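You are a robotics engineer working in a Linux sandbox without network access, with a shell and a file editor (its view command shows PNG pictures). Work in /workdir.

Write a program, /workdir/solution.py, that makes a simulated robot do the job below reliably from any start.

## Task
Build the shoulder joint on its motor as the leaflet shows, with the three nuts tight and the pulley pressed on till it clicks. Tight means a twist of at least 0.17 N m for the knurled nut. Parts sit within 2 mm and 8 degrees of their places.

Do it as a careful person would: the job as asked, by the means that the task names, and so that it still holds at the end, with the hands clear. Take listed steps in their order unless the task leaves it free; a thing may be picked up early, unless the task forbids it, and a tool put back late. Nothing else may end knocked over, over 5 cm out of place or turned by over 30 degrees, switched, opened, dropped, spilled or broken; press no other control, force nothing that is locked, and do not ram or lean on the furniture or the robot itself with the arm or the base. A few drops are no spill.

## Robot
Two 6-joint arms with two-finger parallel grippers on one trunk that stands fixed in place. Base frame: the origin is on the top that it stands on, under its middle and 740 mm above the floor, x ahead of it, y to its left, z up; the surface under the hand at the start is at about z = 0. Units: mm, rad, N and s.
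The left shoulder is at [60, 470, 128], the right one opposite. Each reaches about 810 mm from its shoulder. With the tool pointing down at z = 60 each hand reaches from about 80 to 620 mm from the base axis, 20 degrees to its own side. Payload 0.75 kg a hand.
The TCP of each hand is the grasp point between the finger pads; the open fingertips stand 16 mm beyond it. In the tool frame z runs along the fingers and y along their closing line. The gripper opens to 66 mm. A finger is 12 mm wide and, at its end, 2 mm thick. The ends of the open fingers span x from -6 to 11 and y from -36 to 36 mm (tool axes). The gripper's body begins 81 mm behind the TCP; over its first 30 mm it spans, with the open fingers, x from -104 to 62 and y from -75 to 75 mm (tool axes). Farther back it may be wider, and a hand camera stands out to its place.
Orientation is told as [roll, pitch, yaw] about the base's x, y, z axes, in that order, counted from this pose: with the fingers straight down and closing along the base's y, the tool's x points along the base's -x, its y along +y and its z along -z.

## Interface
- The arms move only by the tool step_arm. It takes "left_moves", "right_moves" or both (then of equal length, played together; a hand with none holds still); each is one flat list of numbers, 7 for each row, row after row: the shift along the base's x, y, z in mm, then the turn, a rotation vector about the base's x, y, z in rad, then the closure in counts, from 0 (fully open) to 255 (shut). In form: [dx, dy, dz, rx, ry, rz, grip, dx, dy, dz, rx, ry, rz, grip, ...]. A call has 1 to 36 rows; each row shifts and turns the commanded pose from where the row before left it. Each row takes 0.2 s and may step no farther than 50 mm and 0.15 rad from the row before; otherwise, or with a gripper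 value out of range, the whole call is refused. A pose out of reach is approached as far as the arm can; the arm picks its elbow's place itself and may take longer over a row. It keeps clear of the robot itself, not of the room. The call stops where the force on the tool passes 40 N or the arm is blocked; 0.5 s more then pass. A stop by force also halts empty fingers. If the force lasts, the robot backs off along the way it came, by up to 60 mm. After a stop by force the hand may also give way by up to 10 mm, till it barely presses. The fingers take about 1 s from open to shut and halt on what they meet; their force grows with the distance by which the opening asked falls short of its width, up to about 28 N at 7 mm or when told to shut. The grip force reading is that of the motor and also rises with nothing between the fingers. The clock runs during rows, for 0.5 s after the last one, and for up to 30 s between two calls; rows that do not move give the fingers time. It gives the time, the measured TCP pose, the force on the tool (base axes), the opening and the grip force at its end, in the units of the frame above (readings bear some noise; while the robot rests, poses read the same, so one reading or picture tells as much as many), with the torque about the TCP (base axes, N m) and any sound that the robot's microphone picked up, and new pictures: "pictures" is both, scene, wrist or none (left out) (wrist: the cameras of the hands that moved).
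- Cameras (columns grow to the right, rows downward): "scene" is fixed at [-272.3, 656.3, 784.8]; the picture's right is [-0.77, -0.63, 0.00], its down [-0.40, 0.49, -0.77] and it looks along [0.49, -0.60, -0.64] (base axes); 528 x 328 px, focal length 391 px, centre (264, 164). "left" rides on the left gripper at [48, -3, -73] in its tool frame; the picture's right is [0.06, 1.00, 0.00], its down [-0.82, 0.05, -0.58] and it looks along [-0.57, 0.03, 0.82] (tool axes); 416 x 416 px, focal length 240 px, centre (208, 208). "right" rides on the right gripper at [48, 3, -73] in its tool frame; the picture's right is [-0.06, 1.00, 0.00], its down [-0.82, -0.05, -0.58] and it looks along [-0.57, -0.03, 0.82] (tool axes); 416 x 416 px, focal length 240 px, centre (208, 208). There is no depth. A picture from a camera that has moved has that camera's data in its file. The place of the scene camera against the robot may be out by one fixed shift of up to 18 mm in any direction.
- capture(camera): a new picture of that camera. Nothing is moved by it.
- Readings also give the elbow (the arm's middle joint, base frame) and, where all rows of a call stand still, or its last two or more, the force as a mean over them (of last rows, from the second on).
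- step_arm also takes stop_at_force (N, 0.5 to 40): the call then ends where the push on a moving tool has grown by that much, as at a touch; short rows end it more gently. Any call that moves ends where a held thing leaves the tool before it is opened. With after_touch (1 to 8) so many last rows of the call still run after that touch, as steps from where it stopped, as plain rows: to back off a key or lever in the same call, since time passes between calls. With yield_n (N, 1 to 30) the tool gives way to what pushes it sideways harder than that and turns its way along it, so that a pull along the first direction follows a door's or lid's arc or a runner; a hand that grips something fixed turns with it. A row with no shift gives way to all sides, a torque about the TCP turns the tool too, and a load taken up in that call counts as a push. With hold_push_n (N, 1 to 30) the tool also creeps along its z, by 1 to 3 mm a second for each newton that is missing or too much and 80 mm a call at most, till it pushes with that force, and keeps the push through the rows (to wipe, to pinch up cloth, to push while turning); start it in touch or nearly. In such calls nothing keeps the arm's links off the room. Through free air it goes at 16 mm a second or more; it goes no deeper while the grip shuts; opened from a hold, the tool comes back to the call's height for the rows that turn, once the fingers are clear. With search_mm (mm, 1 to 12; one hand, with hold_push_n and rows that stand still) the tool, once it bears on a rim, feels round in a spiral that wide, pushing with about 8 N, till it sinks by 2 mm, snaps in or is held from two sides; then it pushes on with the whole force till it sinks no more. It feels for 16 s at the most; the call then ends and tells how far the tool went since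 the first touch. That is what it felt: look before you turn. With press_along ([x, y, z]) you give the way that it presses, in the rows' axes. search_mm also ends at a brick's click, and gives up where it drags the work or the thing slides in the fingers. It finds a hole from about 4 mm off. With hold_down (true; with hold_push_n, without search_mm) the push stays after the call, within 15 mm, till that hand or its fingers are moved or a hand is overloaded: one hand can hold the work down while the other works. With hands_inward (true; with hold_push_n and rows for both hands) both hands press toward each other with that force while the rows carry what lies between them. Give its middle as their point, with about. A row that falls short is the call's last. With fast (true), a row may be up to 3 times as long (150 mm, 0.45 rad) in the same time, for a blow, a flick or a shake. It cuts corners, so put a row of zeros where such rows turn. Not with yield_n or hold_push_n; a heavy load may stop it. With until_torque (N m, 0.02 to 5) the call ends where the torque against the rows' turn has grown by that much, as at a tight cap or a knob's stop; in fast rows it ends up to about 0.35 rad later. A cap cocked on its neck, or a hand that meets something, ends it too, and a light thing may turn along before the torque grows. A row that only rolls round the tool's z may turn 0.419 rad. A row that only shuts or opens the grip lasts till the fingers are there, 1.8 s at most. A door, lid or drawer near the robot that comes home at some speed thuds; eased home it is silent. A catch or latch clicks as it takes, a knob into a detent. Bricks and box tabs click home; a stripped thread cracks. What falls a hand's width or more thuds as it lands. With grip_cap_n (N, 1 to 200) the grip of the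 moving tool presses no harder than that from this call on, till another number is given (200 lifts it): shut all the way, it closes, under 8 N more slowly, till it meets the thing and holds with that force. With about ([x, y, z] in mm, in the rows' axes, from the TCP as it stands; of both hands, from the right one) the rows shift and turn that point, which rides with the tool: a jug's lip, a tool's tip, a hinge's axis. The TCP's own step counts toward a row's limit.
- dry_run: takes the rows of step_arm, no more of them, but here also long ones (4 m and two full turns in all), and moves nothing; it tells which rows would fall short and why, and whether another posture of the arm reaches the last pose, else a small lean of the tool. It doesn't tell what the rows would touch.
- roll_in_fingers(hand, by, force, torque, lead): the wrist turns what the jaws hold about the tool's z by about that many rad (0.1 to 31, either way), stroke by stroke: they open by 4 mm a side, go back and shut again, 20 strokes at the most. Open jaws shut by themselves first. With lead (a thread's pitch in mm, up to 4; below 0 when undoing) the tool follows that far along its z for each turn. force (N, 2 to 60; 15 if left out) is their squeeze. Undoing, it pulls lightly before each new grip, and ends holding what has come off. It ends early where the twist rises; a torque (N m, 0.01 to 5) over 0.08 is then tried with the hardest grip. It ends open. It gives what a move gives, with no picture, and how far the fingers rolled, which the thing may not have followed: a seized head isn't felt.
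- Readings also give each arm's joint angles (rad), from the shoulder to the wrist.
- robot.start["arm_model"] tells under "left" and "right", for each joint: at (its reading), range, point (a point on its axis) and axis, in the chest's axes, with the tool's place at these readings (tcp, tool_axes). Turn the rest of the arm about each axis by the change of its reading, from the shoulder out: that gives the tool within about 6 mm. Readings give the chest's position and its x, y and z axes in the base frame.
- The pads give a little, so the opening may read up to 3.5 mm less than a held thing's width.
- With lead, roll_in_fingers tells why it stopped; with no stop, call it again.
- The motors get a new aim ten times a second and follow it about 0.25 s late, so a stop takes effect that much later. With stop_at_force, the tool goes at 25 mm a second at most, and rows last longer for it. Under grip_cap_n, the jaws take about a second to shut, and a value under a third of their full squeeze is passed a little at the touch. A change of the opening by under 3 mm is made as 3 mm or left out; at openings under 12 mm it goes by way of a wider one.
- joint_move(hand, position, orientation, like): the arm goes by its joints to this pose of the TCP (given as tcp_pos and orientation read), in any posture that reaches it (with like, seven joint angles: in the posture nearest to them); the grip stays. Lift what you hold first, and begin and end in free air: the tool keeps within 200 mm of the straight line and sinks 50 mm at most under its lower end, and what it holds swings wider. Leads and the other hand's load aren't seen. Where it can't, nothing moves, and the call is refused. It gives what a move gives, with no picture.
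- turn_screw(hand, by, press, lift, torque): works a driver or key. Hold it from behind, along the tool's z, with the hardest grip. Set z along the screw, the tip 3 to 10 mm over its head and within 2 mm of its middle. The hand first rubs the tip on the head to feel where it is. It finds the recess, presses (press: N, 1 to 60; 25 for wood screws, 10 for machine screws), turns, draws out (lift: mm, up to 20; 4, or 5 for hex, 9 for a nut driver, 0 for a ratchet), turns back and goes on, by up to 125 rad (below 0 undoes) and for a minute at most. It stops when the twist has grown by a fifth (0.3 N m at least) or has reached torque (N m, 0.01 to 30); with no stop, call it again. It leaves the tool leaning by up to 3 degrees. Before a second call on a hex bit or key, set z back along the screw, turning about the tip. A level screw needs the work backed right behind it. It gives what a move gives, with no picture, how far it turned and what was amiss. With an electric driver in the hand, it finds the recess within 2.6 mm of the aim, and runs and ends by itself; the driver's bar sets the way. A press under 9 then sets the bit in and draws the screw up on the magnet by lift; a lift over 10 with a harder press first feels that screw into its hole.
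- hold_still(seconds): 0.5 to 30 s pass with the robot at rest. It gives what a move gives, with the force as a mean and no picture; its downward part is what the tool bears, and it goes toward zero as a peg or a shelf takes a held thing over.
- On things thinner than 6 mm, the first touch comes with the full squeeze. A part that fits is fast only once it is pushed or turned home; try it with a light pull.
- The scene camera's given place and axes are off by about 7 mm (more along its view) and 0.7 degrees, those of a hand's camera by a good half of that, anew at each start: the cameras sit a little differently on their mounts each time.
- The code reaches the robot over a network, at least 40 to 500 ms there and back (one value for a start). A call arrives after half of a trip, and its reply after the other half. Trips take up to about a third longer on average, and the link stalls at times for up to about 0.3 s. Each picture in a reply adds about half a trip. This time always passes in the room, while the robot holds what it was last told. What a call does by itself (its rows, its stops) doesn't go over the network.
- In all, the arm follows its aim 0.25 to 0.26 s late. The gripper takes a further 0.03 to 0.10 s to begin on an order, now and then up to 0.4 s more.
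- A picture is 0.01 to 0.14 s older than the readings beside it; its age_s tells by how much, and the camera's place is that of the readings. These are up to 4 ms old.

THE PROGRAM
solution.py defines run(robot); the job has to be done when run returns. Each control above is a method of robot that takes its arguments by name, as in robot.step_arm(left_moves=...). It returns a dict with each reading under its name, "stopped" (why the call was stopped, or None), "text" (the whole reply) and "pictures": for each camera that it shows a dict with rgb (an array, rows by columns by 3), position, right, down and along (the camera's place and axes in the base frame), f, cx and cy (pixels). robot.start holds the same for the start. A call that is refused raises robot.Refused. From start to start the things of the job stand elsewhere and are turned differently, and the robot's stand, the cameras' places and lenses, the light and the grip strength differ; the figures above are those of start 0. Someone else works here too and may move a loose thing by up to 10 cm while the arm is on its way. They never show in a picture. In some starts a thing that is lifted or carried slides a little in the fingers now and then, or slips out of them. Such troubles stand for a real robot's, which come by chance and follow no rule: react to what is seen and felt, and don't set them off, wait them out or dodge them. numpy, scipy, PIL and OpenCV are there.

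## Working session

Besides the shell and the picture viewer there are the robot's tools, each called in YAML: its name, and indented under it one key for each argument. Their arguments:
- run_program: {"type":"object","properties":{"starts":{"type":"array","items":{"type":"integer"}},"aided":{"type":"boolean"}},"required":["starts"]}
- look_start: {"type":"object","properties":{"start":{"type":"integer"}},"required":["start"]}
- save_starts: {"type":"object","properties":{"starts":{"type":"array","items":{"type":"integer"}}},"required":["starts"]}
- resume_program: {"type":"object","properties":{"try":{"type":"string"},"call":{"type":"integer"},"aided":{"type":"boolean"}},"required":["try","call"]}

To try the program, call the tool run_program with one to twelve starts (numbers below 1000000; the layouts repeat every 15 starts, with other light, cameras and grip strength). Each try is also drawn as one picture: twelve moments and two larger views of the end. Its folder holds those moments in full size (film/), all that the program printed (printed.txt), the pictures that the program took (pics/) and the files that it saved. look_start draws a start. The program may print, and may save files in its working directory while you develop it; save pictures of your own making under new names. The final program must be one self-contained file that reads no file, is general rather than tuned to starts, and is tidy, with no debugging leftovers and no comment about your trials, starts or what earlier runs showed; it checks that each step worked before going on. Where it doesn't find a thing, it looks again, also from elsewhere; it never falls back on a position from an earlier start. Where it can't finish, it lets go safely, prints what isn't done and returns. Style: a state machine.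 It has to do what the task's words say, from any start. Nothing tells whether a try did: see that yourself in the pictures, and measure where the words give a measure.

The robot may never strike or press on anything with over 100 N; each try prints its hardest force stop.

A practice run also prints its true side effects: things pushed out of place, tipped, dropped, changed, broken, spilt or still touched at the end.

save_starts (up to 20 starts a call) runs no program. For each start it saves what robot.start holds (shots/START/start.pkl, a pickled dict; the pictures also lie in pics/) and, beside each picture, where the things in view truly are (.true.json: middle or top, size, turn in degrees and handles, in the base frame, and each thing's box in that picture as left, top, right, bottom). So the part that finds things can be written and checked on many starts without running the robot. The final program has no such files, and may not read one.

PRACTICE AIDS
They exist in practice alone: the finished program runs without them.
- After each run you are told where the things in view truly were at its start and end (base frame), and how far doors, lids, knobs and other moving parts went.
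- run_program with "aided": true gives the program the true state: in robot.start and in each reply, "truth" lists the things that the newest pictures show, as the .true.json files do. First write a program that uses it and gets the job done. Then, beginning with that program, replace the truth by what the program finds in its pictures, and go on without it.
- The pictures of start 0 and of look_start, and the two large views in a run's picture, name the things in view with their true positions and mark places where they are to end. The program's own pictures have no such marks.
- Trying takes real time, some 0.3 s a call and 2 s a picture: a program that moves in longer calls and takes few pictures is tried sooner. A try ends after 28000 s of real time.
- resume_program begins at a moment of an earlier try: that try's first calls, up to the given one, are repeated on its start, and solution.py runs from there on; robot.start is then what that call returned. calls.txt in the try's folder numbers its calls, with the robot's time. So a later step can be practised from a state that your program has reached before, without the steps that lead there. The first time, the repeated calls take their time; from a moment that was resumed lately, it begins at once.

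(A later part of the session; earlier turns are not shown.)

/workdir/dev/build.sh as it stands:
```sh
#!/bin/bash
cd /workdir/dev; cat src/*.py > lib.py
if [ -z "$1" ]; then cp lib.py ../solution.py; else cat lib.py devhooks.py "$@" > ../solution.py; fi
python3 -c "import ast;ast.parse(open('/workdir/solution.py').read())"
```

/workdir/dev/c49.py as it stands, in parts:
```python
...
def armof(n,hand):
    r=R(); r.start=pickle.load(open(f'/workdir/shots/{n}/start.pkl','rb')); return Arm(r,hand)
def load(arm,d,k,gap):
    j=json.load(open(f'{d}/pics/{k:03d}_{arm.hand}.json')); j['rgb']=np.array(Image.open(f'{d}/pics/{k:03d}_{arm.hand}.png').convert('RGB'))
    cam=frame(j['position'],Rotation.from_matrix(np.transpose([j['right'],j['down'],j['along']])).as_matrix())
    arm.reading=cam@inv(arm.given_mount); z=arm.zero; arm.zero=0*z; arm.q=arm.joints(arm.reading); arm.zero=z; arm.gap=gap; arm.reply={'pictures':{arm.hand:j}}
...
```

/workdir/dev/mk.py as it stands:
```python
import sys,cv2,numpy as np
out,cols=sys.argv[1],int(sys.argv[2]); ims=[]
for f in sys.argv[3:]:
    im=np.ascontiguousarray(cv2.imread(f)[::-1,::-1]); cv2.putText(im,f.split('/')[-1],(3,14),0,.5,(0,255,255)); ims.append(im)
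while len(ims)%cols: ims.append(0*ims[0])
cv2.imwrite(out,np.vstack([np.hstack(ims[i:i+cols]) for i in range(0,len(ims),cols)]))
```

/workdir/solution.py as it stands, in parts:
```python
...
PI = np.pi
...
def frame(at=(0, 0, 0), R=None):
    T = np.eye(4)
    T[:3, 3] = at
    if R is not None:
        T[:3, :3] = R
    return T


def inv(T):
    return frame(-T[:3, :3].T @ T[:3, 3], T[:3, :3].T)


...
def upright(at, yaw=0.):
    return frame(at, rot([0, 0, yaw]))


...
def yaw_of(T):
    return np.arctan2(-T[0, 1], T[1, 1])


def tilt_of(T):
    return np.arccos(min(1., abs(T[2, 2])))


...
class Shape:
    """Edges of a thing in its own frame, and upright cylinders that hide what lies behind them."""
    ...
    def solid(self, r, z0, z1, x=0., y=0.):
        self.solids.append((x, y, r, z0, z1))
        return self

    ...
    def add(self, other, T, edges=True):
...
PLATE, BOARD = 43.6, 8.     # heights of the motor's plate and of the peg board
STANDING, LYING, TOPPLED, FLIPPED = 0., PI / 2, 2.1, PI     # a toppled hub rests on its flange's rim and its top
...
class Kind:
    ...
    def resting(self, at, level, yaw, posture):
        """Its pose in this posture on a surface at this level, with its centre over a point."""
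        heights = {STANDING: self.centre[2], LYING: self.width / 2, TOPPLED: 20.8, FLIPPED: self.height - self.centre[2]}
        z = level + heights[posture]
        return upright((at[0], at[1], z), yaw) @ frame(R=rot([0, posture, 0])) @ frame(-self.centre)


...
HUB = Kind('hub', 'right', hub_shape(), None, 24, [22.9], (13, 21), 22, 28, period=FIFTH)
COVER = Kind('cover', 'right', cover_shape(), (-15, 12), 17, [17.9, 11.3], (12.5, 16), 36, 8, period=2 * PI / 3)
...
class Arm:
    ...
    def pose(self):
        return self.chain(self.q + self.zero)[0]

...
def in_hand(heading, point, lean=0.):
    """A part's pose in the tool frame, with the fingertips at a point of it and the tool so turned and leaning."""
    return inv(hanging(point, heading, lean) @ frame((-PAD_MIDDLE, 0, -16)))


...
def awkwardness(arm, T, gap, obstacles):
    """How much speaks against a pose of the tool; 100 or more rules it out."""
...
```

View /workdir/runs/036_start71/film.png

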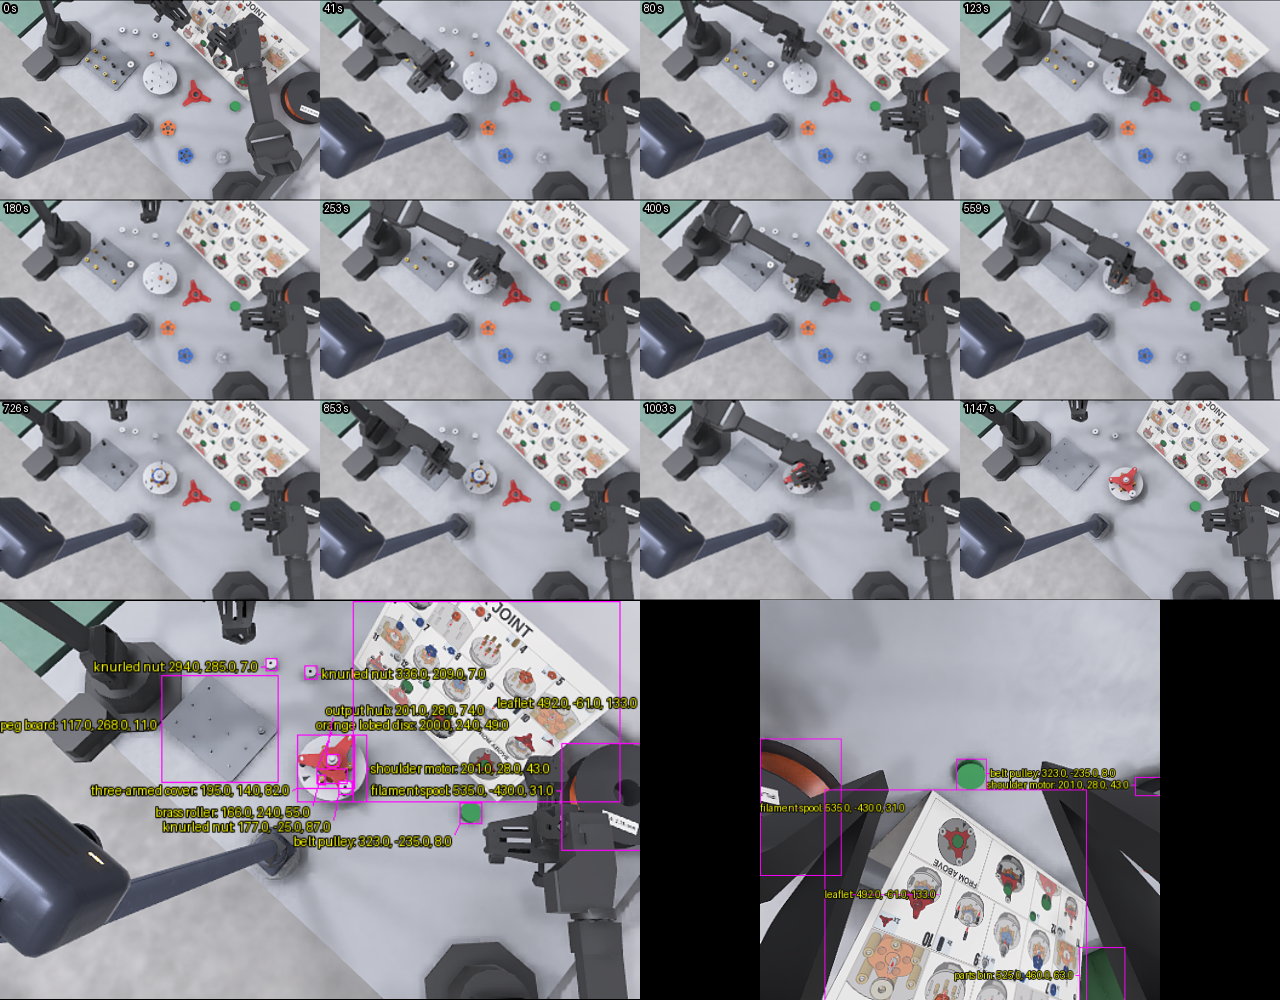

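```bash
cd /workdir/dev; R=../runs; python3 mk.py /tmp/h.png 4 $R/036_start73/pics/{263,265,267,268}_right.png $R/036_start64/pics/{278,280,282,283}_right.png $R/036_start64/pics/{300,301,311,312}_right.png; ls $R/036_start71/pics | grep png | tail -42 | tr '\n' ' '; tail -32 $R/036_start71/calls.txt | tr '\n' ';'; python3 mk.py /tmp/n.png 4 $(ls $R/036_start71/pics/*left.png | tail -24 | awk 'NR%2==0'); grep -n "    def grip" -A16 ../solution.py; grep -n "    def move" -A42 ../solution.py; grep -n "^def rate_grips" -A22 ../solution.py; grep -n "^def in_hand" -A8 ../solution.py
```

```text
386_left.png 388_left.png 389_left.png 403_left.png 406_right.png 407_right.png 409_right.png 410_right.png 411_right.png 419_right.png 422_left.png 423_left.png 425_left.png 426_left.png 427_left.png 428_left.png 429_left.png 431_left.png 433_left.png 434_left.png 438_left.png 439_left.png 440_left.png 448_left.png 457_left.png 463_left.png 466_left.png 470_left.png 473_left.png 475_left.png 476_left.png 478_left.png 490_left.png 491_left.png 492_left.png 494_left.png 505_left.png 506_left.png 507_left.png 510_left.png 521_left.png 523_left.png 436 1082.3 s step_arm;437 1085.1 s step_arm;438 1088.2 s step_arm;439 1090.3 s step_arm;440 1091.5 s step_arm;441 1092.4 s step_arm;442 1093.4 s step_arm;443 1094.4 s step_arm;444 1095.3 s step_arm;445 1096.3 s step_arm;446 1097.3 s step_arm;447 1098.2 s step_arm;448 1103.0 s step_arm;449 1107.0 s step_arm;450 1112.6 s step_arm;451 1115.2 s step_arm;452 1118.0 s step_arm;453 1121.0 s step_arm;454 1123.1 s step_arm;455 1124.3 s step_arm;456 1125.3 s step_arm;457 1126.2 s step_arm;458 1127.2 s step_arm;459 1128.2 s step_arm;460 1129.2 s step_arm;461 1130.1 s step_arm;462 1131.1 s step_arm;463 1134.4 s step_arm;464 1138.4 s step_arm;465 1139.3 s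 joint_move;466 1142.9 s step_arm;467 1147.4 s step_arm;799:    def grip(self, gap, **options):
800-        self.counts = float(np.clip((66.5 - gap) / .26, 0, 255))
801-        self.send([self.aim] * 2, **options)
802-
803-    def picture(self, masked=True):
804-        if self.hand not in self.reply.get('pictures', {}):
805-            self.send([self.aim], look=True)
806-        tool = self.pose
807-        picture = Picture(self.reply['pictures'][self.hand], tool @ self.mount)
808-        for side in (-1, 1) * masked:
809-            picture.hide(app(tool, np.vstack([finger_corners(self.gap, side, h) for h in (0, 74)])))
810-        return picture
811-
812-    def viewpoint(self, at, distance, roll=0., pitch=0., row=-35.):
813-        """The tool pose whose camera has this point so far away, so many pixels below its middle."""
814-        T = hanging((0, 0, 0), self.heading(at) + roll, pitch)
815-        ray = np.array([0, row / 240, 1])
140:        def moved(cylinders):
141-            return [(*app(T, (x, y, 0))[:2], r, z0 + T[2, 3], z1 + T[2, 3]) for x, y, r, z0, z1 in cylinders]
142-        self.solids += moved(other.solids)
143-        if edges:
144-            self.sides += moved(other.sides)
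145-            self.curve(app(T, other.points), other.along @ T[:3, :3].T)
146-        return self
147-
148-    def hides(self, points, eye, grow=0.):
149-        if not self.solids:
150-            return np.zeros(len(points), bool)
151-        x, y, r, z0, z1 = np.array(self.solids).T
152-        d = eye - points
153-        ta = (z0 + .05 - grow - points[:, 2:]) / (d[:, 2:] + 1e-9)
154-        tb = (z1 - .05 + grow - points[:, 2:]) / (d[:, 2:] + 1e-9)
155-        lo, hi = np.maximum(np.minimum(ta, tb), 0), np.minimum(np.maximum(ta, tb), 1)
156-        ox, oy = points[:, :1] - x, points[:, 1:2] - y
157-        t = np.clip(-(ox * d[:, :1] + oy * d[:, 1:2]) / ((d[:, :2] ** 2).sum(1)[:, None] + 1e-9), lo, hi)
158-        return ((lo < hi) & (np.hypot(ox + t * d[:, :1], oy + t * d[:, 1:2]) < r - .05 + grow)).any(1)
159-
160-    def distance(self, points):
161-        """How near these points come to the cylinders; below 0 if one is inside."""
162-        x, y, r, z0, z1 = np.array(self.solids).T
163-        out = np.hypot(points[:, :1] - x, points[:, 1:2] - y) - r
164-        over = np.maximum(points[:, 2:] - z1, z0 - points[:, 2:])
165-        return np.maximum(out, over).min()
166-
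167-    def all_edges(self, eye):
168-        points, along = [self.points], [self.along]
169-        for x, y, r, z0, z1 in self.sides:
170-            d = np.hypot(eye[0] - x, eye[1] - y)
171-            if d > 1.3 * r:
172-                z = np.linspace(z0 + .5, z1 - .5, int(round(z1 - z0) * d / norm(eye) / .8) + 1)
173-                for side in (-1, 1):
174-                    a = np.arctan2(eye[1] - y, eye[0] - x) + side * np.arccos(r / d)
175-                    points.append(np.c_[x + r * np.cos(a) + 0 * z, y + r * np.sin(a) + 0 * z, z])
176-                    along.append(np.tile([0., 0., -side], (len(z), 1)))
177-        return np.vstack(points), np.vstack(along)
178-
179-
180-class Fit:
181-    """A pose found in a picture: how well the edges agree (0 to 1) and how firmly they fix it."""
182-
--
739:    def move(self, *poses, look=False, free=True, **options):
740-        """Goes through the poses; in free air it learns the friction from where it ends."""
741-        aims, q, way = self.plan(poses)
742-        self.send(aims + aims[-1:], look=look, **options)
743-        if free:
744-            self.learn(q, way)
745-
746-    def nudge(self, offsets, **options):
747-        """Moves single joints by these offsets from where they are, while friction holds the others.
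748-
749-        The shoulder's lift is led one way throughout, so that a press lasts while the wrist moves to and fro."""
750-        aims, last, way = [], np.zeros(6), np.zeros(6)
751-        for offset in offsets:
752-            way = np.where(offset == last, way, np.sign(offset - last))
753-            way[1] = np.sign(offset[1])
754-            aims.append(self.lead(self.q + offset, way))
755-            last = offset
756-        self.send(aims + aims[-1:], **options)
757-
758-    def relax(self):
759-        """Begins the next move by no longer pressing on whatever the tool touches."""
760-        self.nudge([np.zeros(6)], more=True)
761-
762-    def roll_by(self, angle, **options):
763-        """Turns the last joint alone, counter-clockwise from above."""
764-        n = int(abs(angle) / .4) + 1
765-        self.play([np.r_[0, 0, 0, -self.aim[:3, 2] * angle / n]] * n + [np.zeros(6)], **options)
766-
767-    def push(self, force, point, **options):
768-        """Presses a point of the tool straight down with about this force."""
769-        now, jacobian = self.chain(self.q + self.zero)
770-        lever = jacobian[2] + np.cross(jacobian[3:].T, now[:3, :3] @ point)[:, 2]
771-        offset = -force * lever / 1000 / STIFFNESS * (abs(lever) > 2)
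772-        self.nudge([offset * share for share in (.25, .5, .7, .85, 1, 1)], **options)
773-
774-    def miss(self, pose, point=(0, 0, 16)):
775-        return app(pose, point) - app(self.pose, point)
776-
777-    def fine_steps(self, point):
778-        """Joint steps that shift a point of the tool by 1 mm along x, y and z and turn it about z.
779-
780-        They use only the shoulder's lift and the wrist, which have the least friction."""
781-        now, jacobian = self.chain(self.q + self.zero)
1077:def rate_grips(arm, kind, takes, holds, puts, obstacles):
1078-    """Ways to bring a part from one of some poses to one of others: (cost, first pose, pose in hand, last pose)."""
1079-    for held in holds:
1080-        costs = [awkwardness(arm, T @ inv(held), kind.width + 4, obstacles) for T in puts]
1081-        there, put = min(costs), puts[np.argmin(costs)]
1082-        for take in takes if there < 220 else []:
1083-            here = awkwardness(arm, take @ inv(held), kind.width + 9, obstacles)
1084-            if here < 100:
1085-                yield here + there + 200 * max(tilt_of(T @ inv(held)) for T in (take, put)), take, held, put
1086-
1087-
1088-def upright_grips(arm, part, place, leans, obstacles):
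1089-    """Ways to move a standing part to a place; the tool leans only if it has to."""
1090-    kind, options = part.kind, []
1091-    bite = kind.bite if part.level >= kind.rest else max(kind.bite, .5)
1092-    grips = kind.grips or [(turn, *kind.middle[:2]) for turn in np.arange(0, kind.period or .1, PI / 18)]
1093-    for lean in leans:
1094-        if all(option[0] > 14 for option in options):
1095-            holds = [in_hand(turn, (x, y, bite + 5.5 * abs(lean)), lean) for turn, x, y in grips]
1096-            options += rate_grips(arm, kind, twins(kind, part.pose), holds, twins(kind, place), obstacles)
1097-    return options
1098-
1099-
1043:def in_hand(heading, point, lean=0.):
1044-    """A part's pose in the tool frame, with the fingertips at a point of it and the tool so turned and leaning."""
1045-    return inv(hanging(point, heading, lean) @ frame((-PAD_MIDDLE, 0, -16)))
1046-
1047-
1048-def twins(kind, pose, step=PI / 18):
1049-    """All the poses in which a part is the same as in this one."""
1050-    return [pose @ upright((0, 0, 0), turn) for turn in np.arange(0, 2 * PI - .01, kind.period or step)]
1051-
```

View /tmp/h.png

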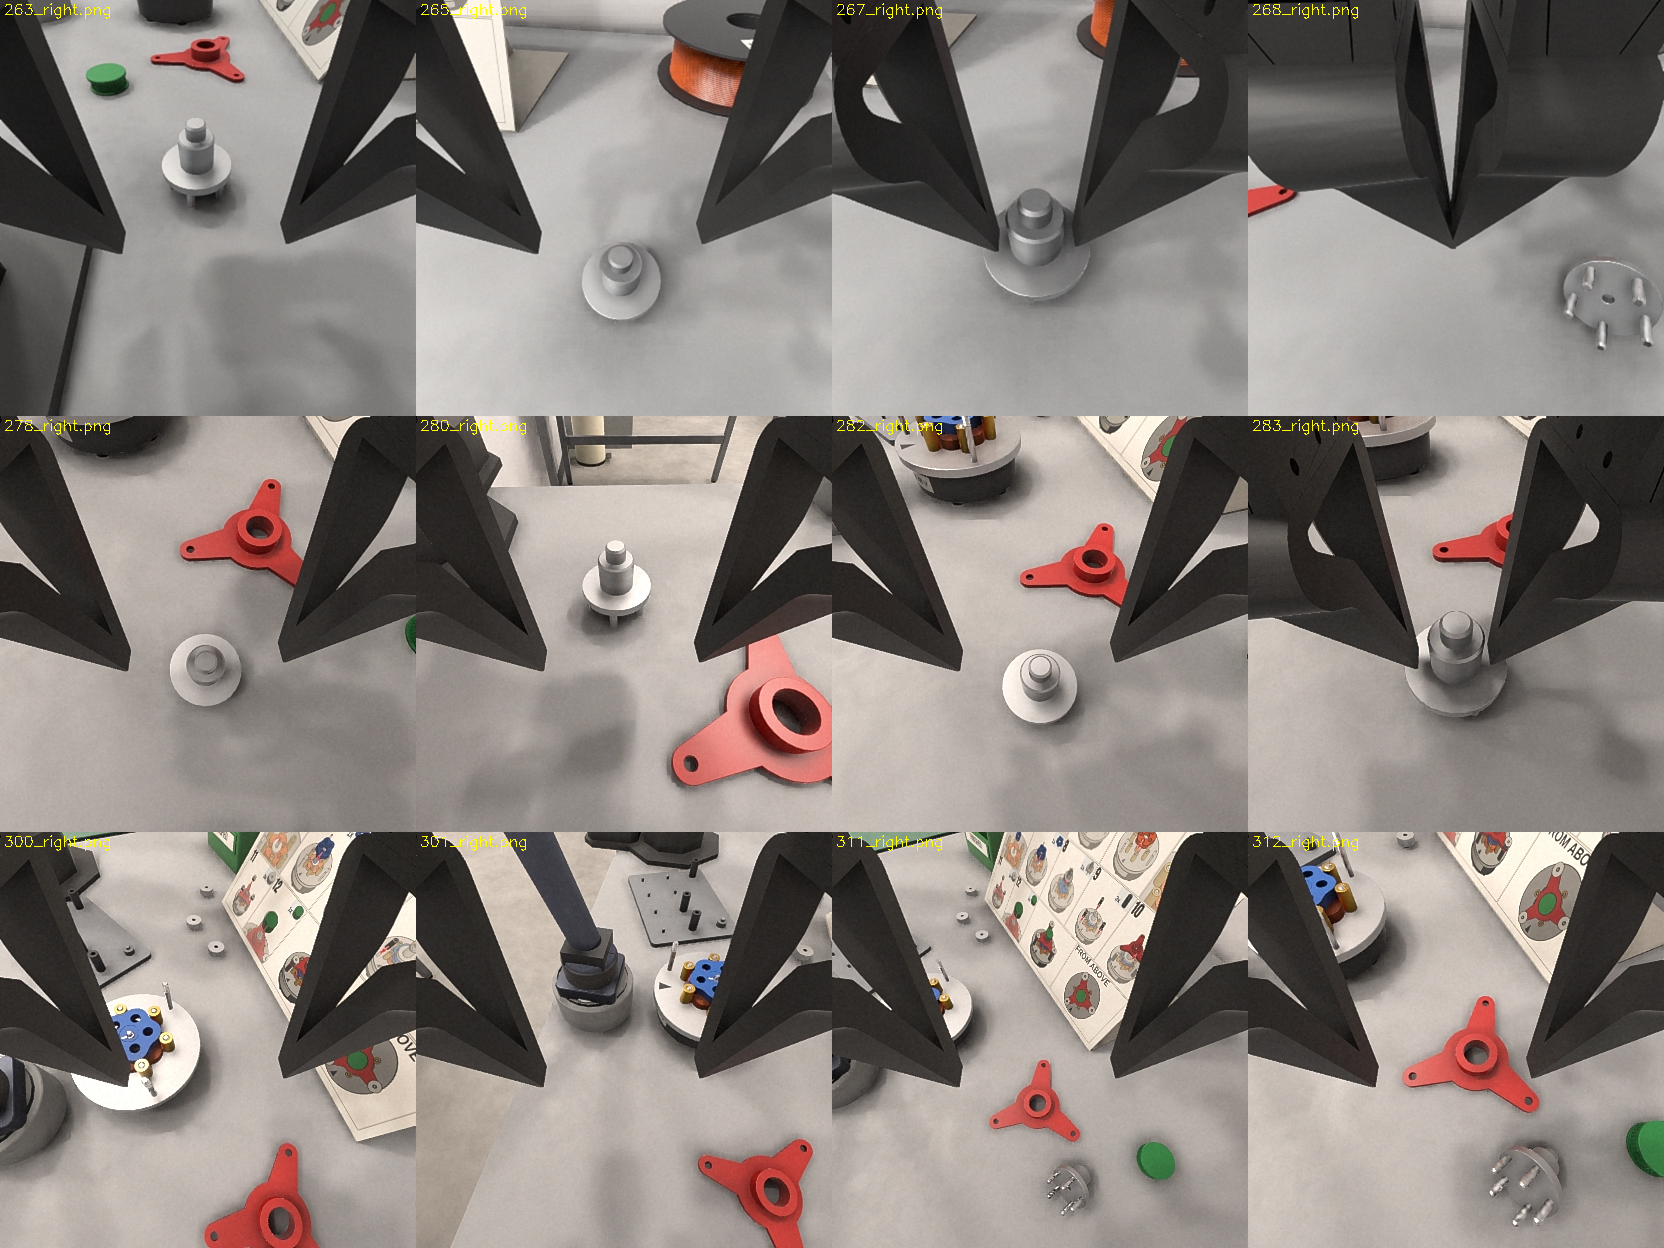

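View /tmp/n.png

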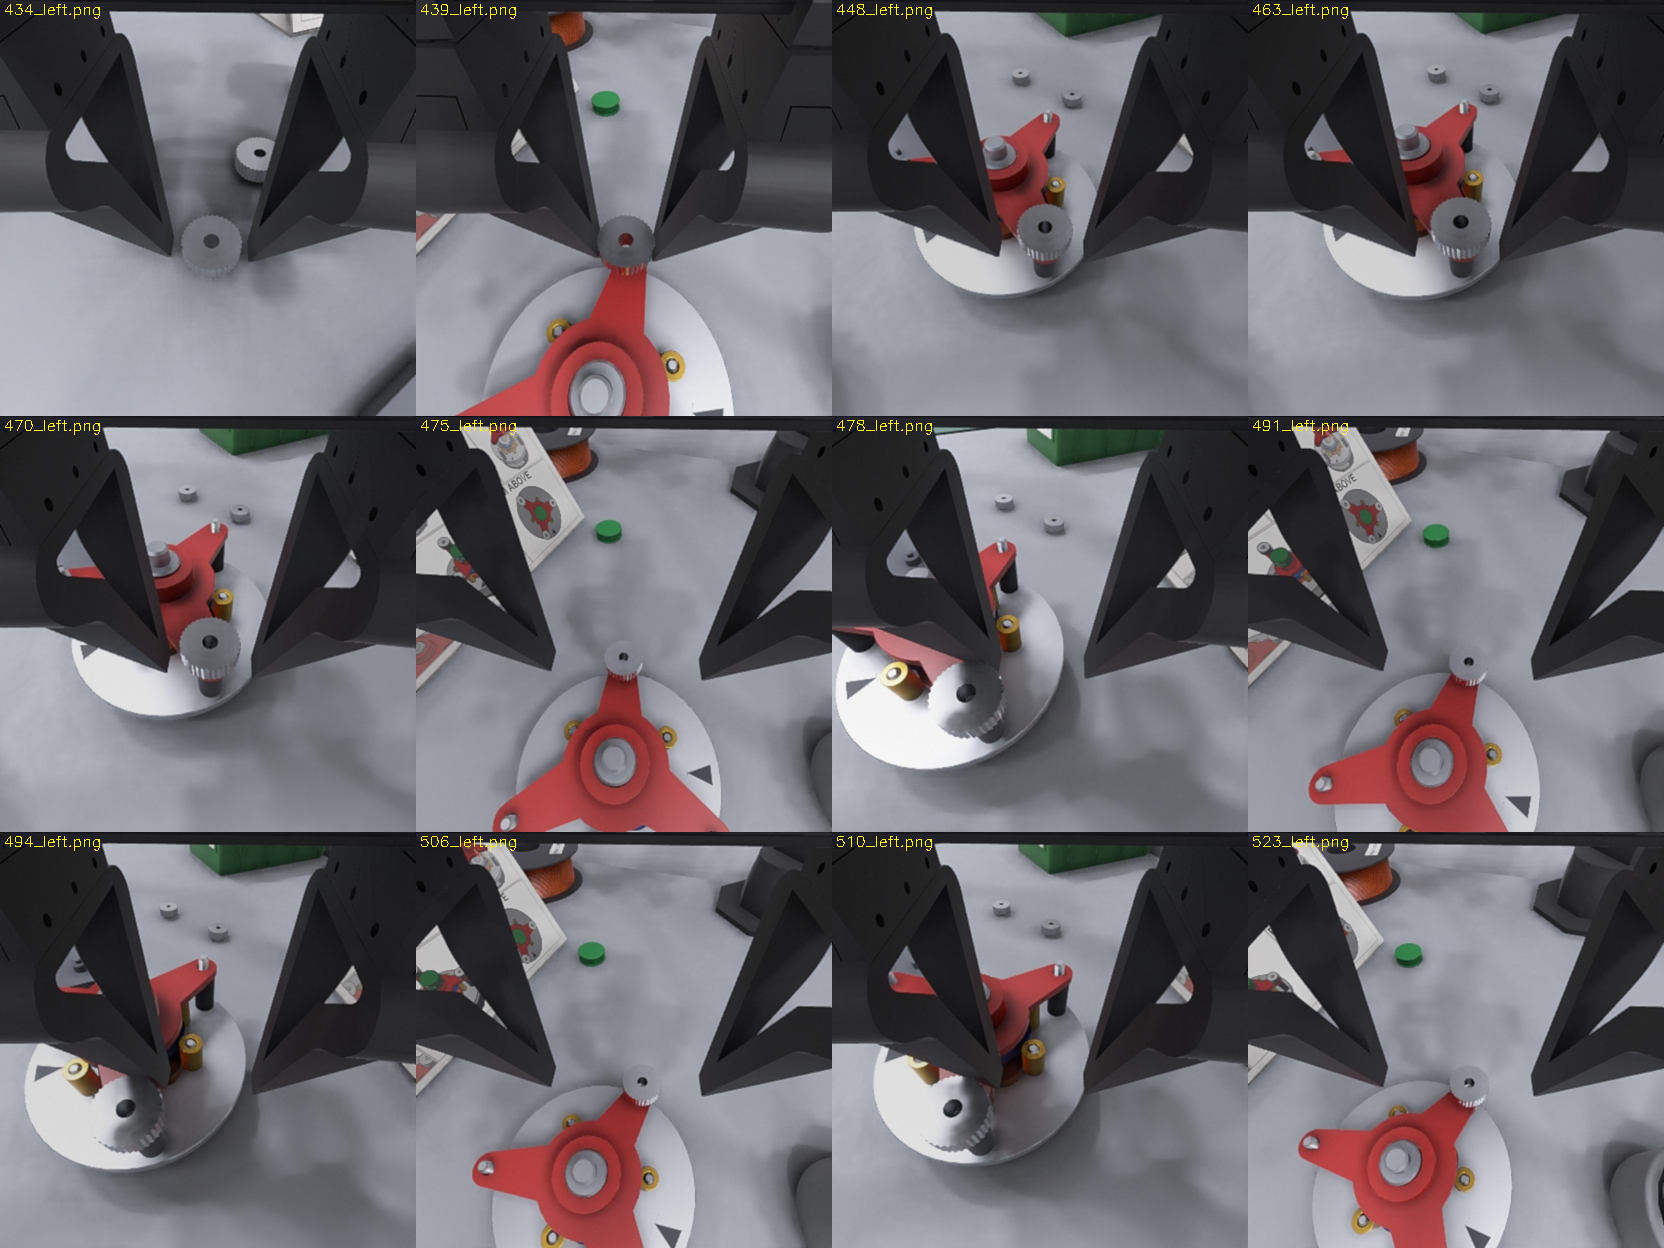

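```bash
cd /workdir/dev; ./build.sh >/dev/null; cp solution_035.py ../solution.py; cat > c71.py <<'EOF'
from c49 import *
import glob
d='/workdir/runs/036_start71'; arm=armof(11,'left')
for k in (448,457,463,466,470,473,475,476,478,490,491,492,494,505,507,510):
    load(arm,d,k,38); print(k,arm.reading[:3,3],'tilt',round(tilt_of(arm.reading),3),'yaw',round(yaw_of(arm.reading),2),arm.q)
EOF
timeout 30 python3 c71.py; python3 mk.py /tmp/n.png 4 ../runs/036_start71/pics/{466,470,473,475,476,478,490,492}_left.png; sed -n 395,425p ../runs/036_start71/calls.txt | tr '\n' ';'; sed -n 655,738p ../solution.py; grep -n "    def settle" -A16 ../solution.py; grep -n "    def reaches" -A10 ../solution.py;  grep -n "^def awkwardness" -A24 ../solution.py
```

```text
448 [198.94   3.81 108.62] tilt 0.131 yaw 1.23 [1.23 0.46 1.33 0.13 1.33 2.43]
457 [201.12   7.02  97.85] tilt 0.148 yaw 1.23 [1.21 0.46 1.36 0.15 1.29 2.41]
463 [200.1    6.06  97.56] tilt 0.13 yaw 1.23 [1.22 0.47 1.34 0.13 1.32 2.42]
466 [200.87   5.75  96.76] tilt 0.118 yaw 1.23 [1.23 0.48 1.34 0.12 1.31 2.43]
470 [200.21   7.05  96.52] tilt 0.111 yaw 1.23 [1.23 0.48 1.34 0.11 1.32 2.43]
473 [192.58   4.07 151.98] tilt 0.11 yaw -1.06 [1.25 0.45 1.19 0.11 1.5  0.18]
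475 [198.    14.92 150.33] tilt 0.107 yaw -1.17 [1.23 0.41 1.26 0.11 1.46 0.05]
476 [210.28  -7.02 137.92] tilt 0.107 yaw -1.17 [1.22 0.52 1.13 0.11 1.49 0.05]
478 [236.08   8.09  91.45] tilt 0.081 yaw 1.27 [1.17 0.53 1.26 0.08 1.36 2.43]
490 [230.23   0.95 152.74] tilt 0.71 yaw 2.96 [ 0.96  0.54  1.2   0.7   1.54 -2.57]
491 [198.48   3.13 150.61] tilt 0.122 yaw -1.17 [1.23 0.45 1.19 0.12 1.48 0.05]
492 [198.74 -20.32 138.65] tilt 0.113 yaw -1.2 [1.25 0.55 1.07 0.11 1.51 0.05]
494 [229.69  -4.52  92.21] tilt 0.079 yaw 1.25 [1.2  0.55 1.22 0.08 1.36 2.43]
505 [228.03 -12.2  153.33] tilt 0.823 yaw 3.03 [ 0.95  0.6   1.15  0.81  1.56 -2.57]
507 [184.51 -25.55 137.78] tilt 0.116 yaw -1.23 [1.28 0.55 1.07 0.12 1.51 0.05]
510 [216.79 -12.49  93.3 ] tilt 0.079 yaw 1.22 [1.23 0.57 1.19 0.08 1.37 2.43]
395 988.6 s step_arm;396 989.6 s step_arm;397 990.5 s step_arm;398 991.5 s step_arm;399 992.5 s step_arm;400 993.5 s step_arm;401 994.4 s step_arm;402 998.6 s step_arm;403 1003.0 s step_arm;404 1005.0 s step_arm;405 1006.0 s step_arm;406 1007.0 s step_arm;407 1011.3 s step_arm;408 1015.5 s step_arm;409 1016.6 s step_arm;410 1021.0 s step_arm;411 1025.2 s step_arm;412 1026.4 s step_arm;413 1027.4 s step_arm;414 1031.6 s step_arm;415 1035.9 s step_arm;416 1037.1 s step_arm;417 1040.3 s step_arm;418 1044.2 s step_arm;419 1045.2 s joint_move;420 1047.0 s step_arm;421 1049.5 s step_arm;422 1052.3 s step_arm;423 1055.1 s step_arm;424 1057.4 s step_arm;425 1058.4 s step_arm;
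    def between(self, A, B, ease):
        """Poses from A to B, swinging round the shoulder and slowing down towards the end."""
        def split(T):
            v, heading = T[:3, 3] - self.shoulder, self.heading(T[:3, 3])
            lean = rotvec(rot([0, 0, -yaw_of(T)]) @ T[:3, :3] @ DOWN)
            return np.r_[heading, norm(v[:2]), v[2], wrap(yaw_of(T) - heading), lean]
        a, b = split(A), split(B)
        d = b - a
        length = max(norm([d[0] * max(a[1], b[1]), d[1], d[2]]), 280 * norm(np.r_[d[0] + d[3], d[4:]]), 280 * abs(d[3]), 1e-6)
        marks, step = [0.], 1.5 if ease else 20.
        while marks[-1] + 1.3 * step < length:
            marks.append(marks[-1] + step)
            step = min(2.2 * step, 30., max(8., .7 * (length - marks[-1])))
        for mark in marks[::-1]:
            c = b - d * mark / length
            yield frame(self.shoulder + polar(c[1], c[0], c[2]), rot([0, 0, c[0] + c[3]]) @ rot(c[4:]) @ DOWN)

    def play(self, rows, look=False, more=False):
        """Runs rows of six numbers and keeps track of the commanded pose; with more, they wait for the next rows."""
        for row in rows:
            self.aim = frame(self.aim[:3, 3] + row[:3], rot(row[3:]) @ self.aim[:3, :3])
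            self.queue.append([*map(float, row), self.counts])
        rows, self.queue = ([], self.queue) if more else (self.queue, [])
        while rows:
            batch, rows = rows[:36], rows[36:]
            options = {'pictures': 'wrist'} if look and not rows else {}
            self.take(self.robot.step_arm(**{self.hand + '_moves': sum(batch, [])}, **options))
            if self.reply['stopped'] or 'out of reach' in self.reply['text']:
                self.aim, self.astray = self.reading, True
                raise Trouble(f"the {self.hand} arm stopped short ({self.reply['stopped'] or 'out of reach'})")

    def send(self, aims, **options):
        """Commands these poses in turn; shifts are whole tenths of a millimetre, as the robot takes them."""
        rows, at, R = [], self.aim[:3, 3], self.aim[:3, :3]
        for aim in aims:
            turn, R = rotvec(aim[:3, :3] @ R.T), aim[:3, :3]
            n = int(max(norm(aim[:3, 3] - at) / 49, norm(turn) / .145)) + 1
            for left in range(n, 0, -1):
                shift = np.round((aim[:3, 3] - at) / left, 1)
                rows.append(np.r_[shift, turn / n])
                at = at + shift
        self.play(rows, **options)

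    def jump(self, T):
        """Goes by the joints to a pose in free air; after that the commanded pose is known again."""
        at, angles = T[:3, 3].round(1), Rotation.from_matrix(T[:3, :3] @ DOWN).as_euler('xyz').round(3)
        like = np.insert(self.joints(T), 2, 0.).tolist()
        self.take(self.robot.joint_move(hand=self.hand, position=at.tolist(), orientation=angles.tolist(), like=like))
        self.aim, self.queue = frame(at, Rotation.from_euler('xyz', angles).as_matrix() @ DOWN), []
        if norm(self.reading[:3, 3] - at) > 25:
            self.aim = self.reading
            raise Trouble(f'the {self.hand} arm did not get to its place')
        self.astray = False

    def bend(self):
        """Folds an elbow that is nearly straight; tipping the tool along with it makes it fold the right way."""
        if self.q[2] < .5:
            steps = [(0, 0, .14, 0, 0, 0)] + [(0, -.06, .16, 0, 0, 0)] + [(0, -.14, .2, 0, -.14, 0)] * 3
            self.send([self.chain(q)[0] for q in self.q + np.cumsum(steps, axis=0)])

    def plan(self, poses):
        """The aims for a way through these poses, the joints at its end and the way each last moved."""
        q, last, aims, way = self.q, self.pose, [], np.zeros(6)
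        for k, pose in enumerate(poses):
            for T in self.between(last, pose, k == len(poses) - 1):
                new = self.passable(T, q)
                moving = abs(new - q) > 4e-4
                way, q = np.where(moving, np.sign(new - q), way), np.where(moving, new, q)
                aims.append(self.lead(q, way))
            last = pose
        return aims, q, way

    def reaches(self, *poses):
        try:
            aims = self.plan(poses)[0]
        except Trouble:
            return False
        rows, last = [], self.aim
        for aim in aims[::-(len(aims) // 12 + 1)][::-1]:
            rows += [*(aim[:3, 3] - last[:3, 3]), *rotvec(aim[:3, :3] @ last[:3, :3].T), self.counts]
            last = aim
        return 'short' not in self.robot.dry_run(**{self.hand + '_moves': [float(v) for v in rows]})['text']

787:    def settle(self, pose, point, within, turn=1.):
788-        """Brings a point of the tool to its place, and the tool's turn with it."""
789-        for patience in np.linspace(1, 1.7, 8):
790-            miss = np.r_[self.miss(pose, point), rotvec(pose[:3, :3] @ self.pose[:3, :3].T)[2]]
791-            if max(norm(miss[:2]) / within, abs(miss[2]) / .9, abs(miss[3]) / turn) < patience:
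792-                break
793-            step = self.fine_steps(point) @ (miss * [1, 1, abs(miss[2]) > .7, abs(miss[3]) > .6 * turn])
794-            step *= abs(step) > [1, 4e-4, 1, 2e-3 * within, 2e-3 * within, .5 * turn]
795-            goal = self.q + step
796-            self.nudge([step])
797-            self.learn(goal, np.sign(step))
798-
799-    def grip(self, gap, **options):
800-        self.counts = float(np.clip((66.5 - gap) / .26, 0, 255))
801-        self.send([self.aim] * 2, **options)
802-
803-    def picture(self, masked=True):
728:    def reaches(self, *poses):
729-        try:
730-            aims = self.plan(poses)[0]
731-        except Trouble:
732-            return False
733-        rows, last = [], self.aim
734-        for aim in aims[::-(len(aims) // 12 + 1)][::-1]:
735-            rows += [*(aim[:3, 3] - last[:3, 3]), *rotvec(aim[:3, :3] @ last[:3, :3].T), self.counts]
736-            last = aim
737-        return 'short' not in self.robot.dry_run(**{self.hand + '_moves': [float(v) for v in rows]})['text']
738-
1053:def awkwardness(arm, T, gap, obstacles):
1054-    """How much speaks against a pose of the tool; 100 or more rules it out."""
1055-    roll = abs(wrap(yaw_of(T) - arm.heading(T[:3, 3])))
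1056-    if roll > 2.6 or arm.spare(raised(T, 15)) < 0:
1057-        return np.inf
1058-    outside = tool_points(gap)
1059-    points = app(T, outside)
1060-    room = min(obstacles.distance(points), 5 + (points[:, 2] - .12 * (16 - outside[:, 2])).min())
1061-    pole = pole_shape().distance(points)
1062-    leaflet = (points[:, 0] - .55 * points[:, 2]).max() - 300
1063-    wrist = app(T, arm.wrist)
1064-    cost = 4 * roll ** 2 + 4 * max(0, 5 - room) ** 2 + .1 * max(0, 30 - pole) ** 2 + .01 * max(0, leaflet) ** 2
1065-    cost += .02 * max(0, 25 - arm.spare(raised(T, 45))) ** 2
1066-    if norm((wrist - arm.shoulder)[:2]) < 230 or tilt_of(T) > .35:
1067-        try:
1068-            q = arm.joints(raised(T, 8))
1069-        except Trouble:
1070-            return np.inf
1071-        as_read = arm.chain(q)[0]
1072-        base = norm((app(as_read, tool_points(66)) - arm.shoulder)[:, :2], axis=1).min()
1073-        cost += 100 * (arm.elbow[1] < WALL or q[4] > WRIST_LIMIT) + 4 * roll ** 2 + .5 * max(0, 90 - base) ** 2
1074-    return cost
1075-
1076-
1077-def rate_grips(arm, kind, takes, holds, puts, obstacles):
```

View /tmp/n.png

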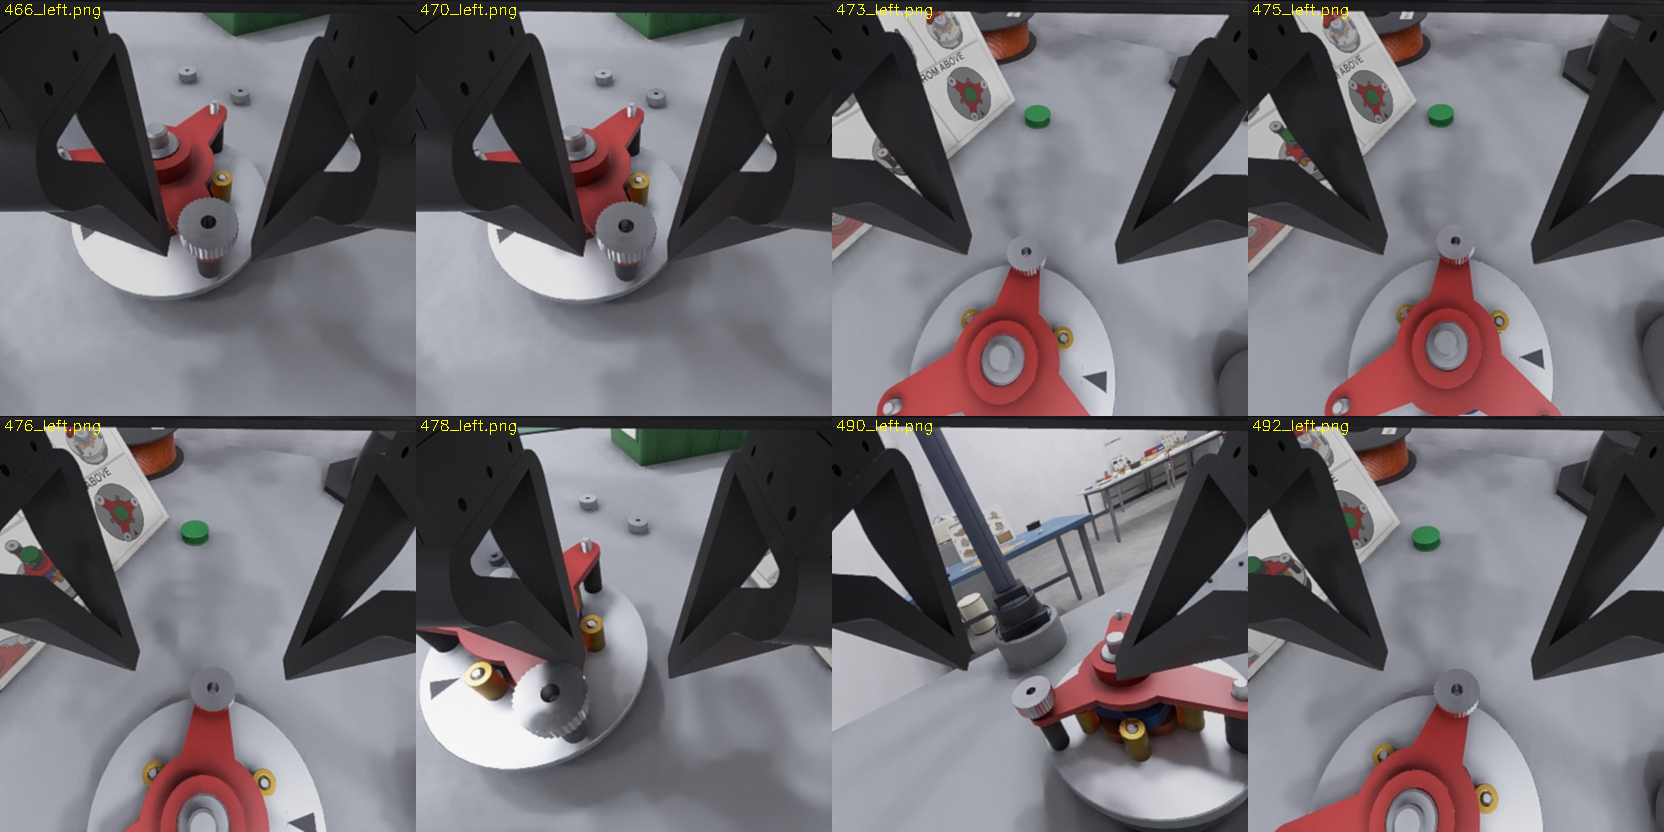

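```bash
cd /workdir/dev; sed -n 560,654p ../solution.py; cat > c64.py <<'EOF'
from c49 import *
arm=armof(4,'right'); arm.motor=upright((143,11,PLATE),-1.5)
obst=Shape().solid(68,0,PLATE,143,11).add(COVER.shape,upright((219,-190,0),0),edges=False)
class P: pass
for at in ((202,-283),(236,-475),(176,-280)):
  out=[]
  for yaw in np.arange(12)*PI/6:
    p=P(); p.kind,p.posture,p.pose=HUB,TOPPLED,HUB.resting(at,0,yaw,TOPPLED)
    tool=[p.pose@frame((0,0,35.5))@inv(in_hand(t,(2,0,-.5),-l*np.cos(t))) for t in (0,PI) for l in (1.15,1.36)]
    out.append((round(np.degrees(yaw)),int(min(999,min(awkwardness(arm,T,31,obst) for T in tool)))))
  print(at,out)
EOF
timeout 40 python3 c64.py
```

```text
        start = robot.start
        model, chest = start['arm_model'][hand], np.round(start['chest position'])
        self.q0 = np.array(model['at'])[JOINTS]
        self.pivots = np.array(model['point'])[JOINTS] + chest
        self.axes = np.array([a / norm(a) for a in np.array(model['axis'])[JOINTS]])
        self.tool0 = frame(model['tcp'] + chest, Rotation.from_matrix(np.transpose(model['tool_axes'])).as_matrix())
        self.shoulder = self.pivots[1]
        self.wrist = app(inv(self.tool0), self.pivots[4])
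        self.zero = np.zeros(6)
        self.trim = np.zeros((2, 6))
        self.counts = self.clicks = 0
        self.queue = []
        self.take(start)
        shot = start['pictures'][hand]
        axes = Rotation.from_matrix(np.transpose([shot['right'], shot['down'], shot['along']])).as_matrix()
        self.mount = self.given_mount = inv(self.reading) @ frame(shot['position'], axes)
        self.aim, self.astray = self.reading, True
        self.motor, self.stock, self.drags = None, [], []

    def chain(self, q):
        """The tool's pose at these joint angles, and its Jacobian."""
        T, pivots, axes = np.eye(4), [], []
        for pivot, axis, angle in zip(self.pivots, self.axes, q - self.q0):
            pivots.append(app(T, pivot))
            axes.append(T[:3, :3] @ axis)
            R = rot(axis * angle)
            T = T @ frame(pivot - R @ pivot, R)
        T, self.elbow = T @ self.tool0, pivots[2]
        return T, np.vstack([np.cross(axes, T[:3, 3] - pivots).T, np.transpose(axes)])

    def solve(self, T, q):
        for _ in range(40):
            now, jacobian = self.chain(q)
            step = np.linalg.solve(jacobian, np.r_[T[:3, 3] - now[:3, 3], rotvec(T[:3, :3] @ now[:3, :3].T)])
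            q = q + step * min(1, .25 / (abs(step).max() + 1e-12))
            if abs(step).max() < 1e-4:
                return q
        raise Trouble('a pose is out of reach')

    def take(self, reply):
        def value(name):
            return np.array(reply[f'{self.hand}_{name}'], float)
        self.reply = reply
        self.reading = frame(value('tcp_pos'), Rotation.from_euler('xyz', value('orientation')).as_matrix() @ DOWN)
        self.q = value('joint angles')[JOINTS]
        if self.q[2] > .3:
            self.q = self.solve(self.reading, self.q)
        self.gap = float(value('finger_gap'))
        self.twist = float(value('ft_torque')[2])
        self.clicks += bool(re.search('heard.*(click|snap)', reply.get('text', '')))

    @property
    def pose(self):
        return self.chain(self.q + self.zero)[0]

    @property
    def roll(self):
        return wrap(yaw_of(self.pose) - self.heading(self.pose[:3, 3]))

    def spare(self, T):
        """How much farther than to pose T the arm could stretch."""
        return REACH - norm(app(T, self.wrist) - self.shoulder)

    def heading(self, at):
        return bearing(np.asarray(at)[:2] - self.shoulder[:2])

    def joints(self, T, q=None):
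        """The joint readings at which the tool truly has pose T."""
        if q is None:
            heading = self.heading(T[:3, 3])
            q = np.array([heading * self.axes[0, 2], 0, 1.6, 0, 1.5, wrap(heading - yaw_of(T)) * self.axes[0, 2]])
        return self.solve(T, q + self.zero) - self.zero

    def passable(self, T, q):
        """Joint readings for pose T, leaning the tool where it is too far or the elbow would meet the wall."""
        axis = polar(.01 if self.spare(T) > 100 else -.01, self.heading(T[:3, 3]) + PI / 2)
        for k in range(60):
            leaning = frame(T[:3, 3], rot(k * axis) @ T[:3, :3])
            if self.spare(leaning) > 0:
                q = self.joints(leaning, q)
                if self.elbow[1] > WALL:
                    return q
        raise Trouble('a pose is out of reach')

    def lead(self, q, way):
        """The aim that takes each joint to q going the given way (1 or -1), or that leaves it there (0)."""
        reach = norm((app(self.chain(q)[0], self.wrist) - self.shoulder)[:2])
        sag = np.array([0, 6.7 - .057 * reach, -10, 0, 0, 0]) / 1000 + self.trim[0]
        friction = np.array([4.5, .7 + .026 * reach, 8.5, 2.7, 3, 4]) / 1000 + self.trim[1]
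        return self.chain(q + sag + way * friction)[0]

    def learn(self, goal, way):
        """Corrects the sag and friction by how far the joints fell short in free air."""
        short = .15 * abs(way) * np.clip(goal - self.q, -.006, .006)
        self.trim = np.clip(self.trim + [short, .4 * short * way], -TRIM, TRIM)
(202, -283) [(0, 42), (30, 60), (60, 1), (90, 2), (120, 9), (150, 18), (180, 7), (210, 194), (240, 218), (270, 85), (300, 12), (330, 25)]
(236, -475) [(0, 154), (30, 124), (60, 27), (90, 17), (120, 251), (150, 999), (180, 999), (210, 999), (240, 156), (270, 115), (300, 126), (330, 124)]
(176, -280) [(0, 38), (30, 27), (60, 0), (90, 1), (120, 7), (150, 17), (180, 9), (210, 490), (240, 425), (270, 399), (300, 10), (330, 22)]
```

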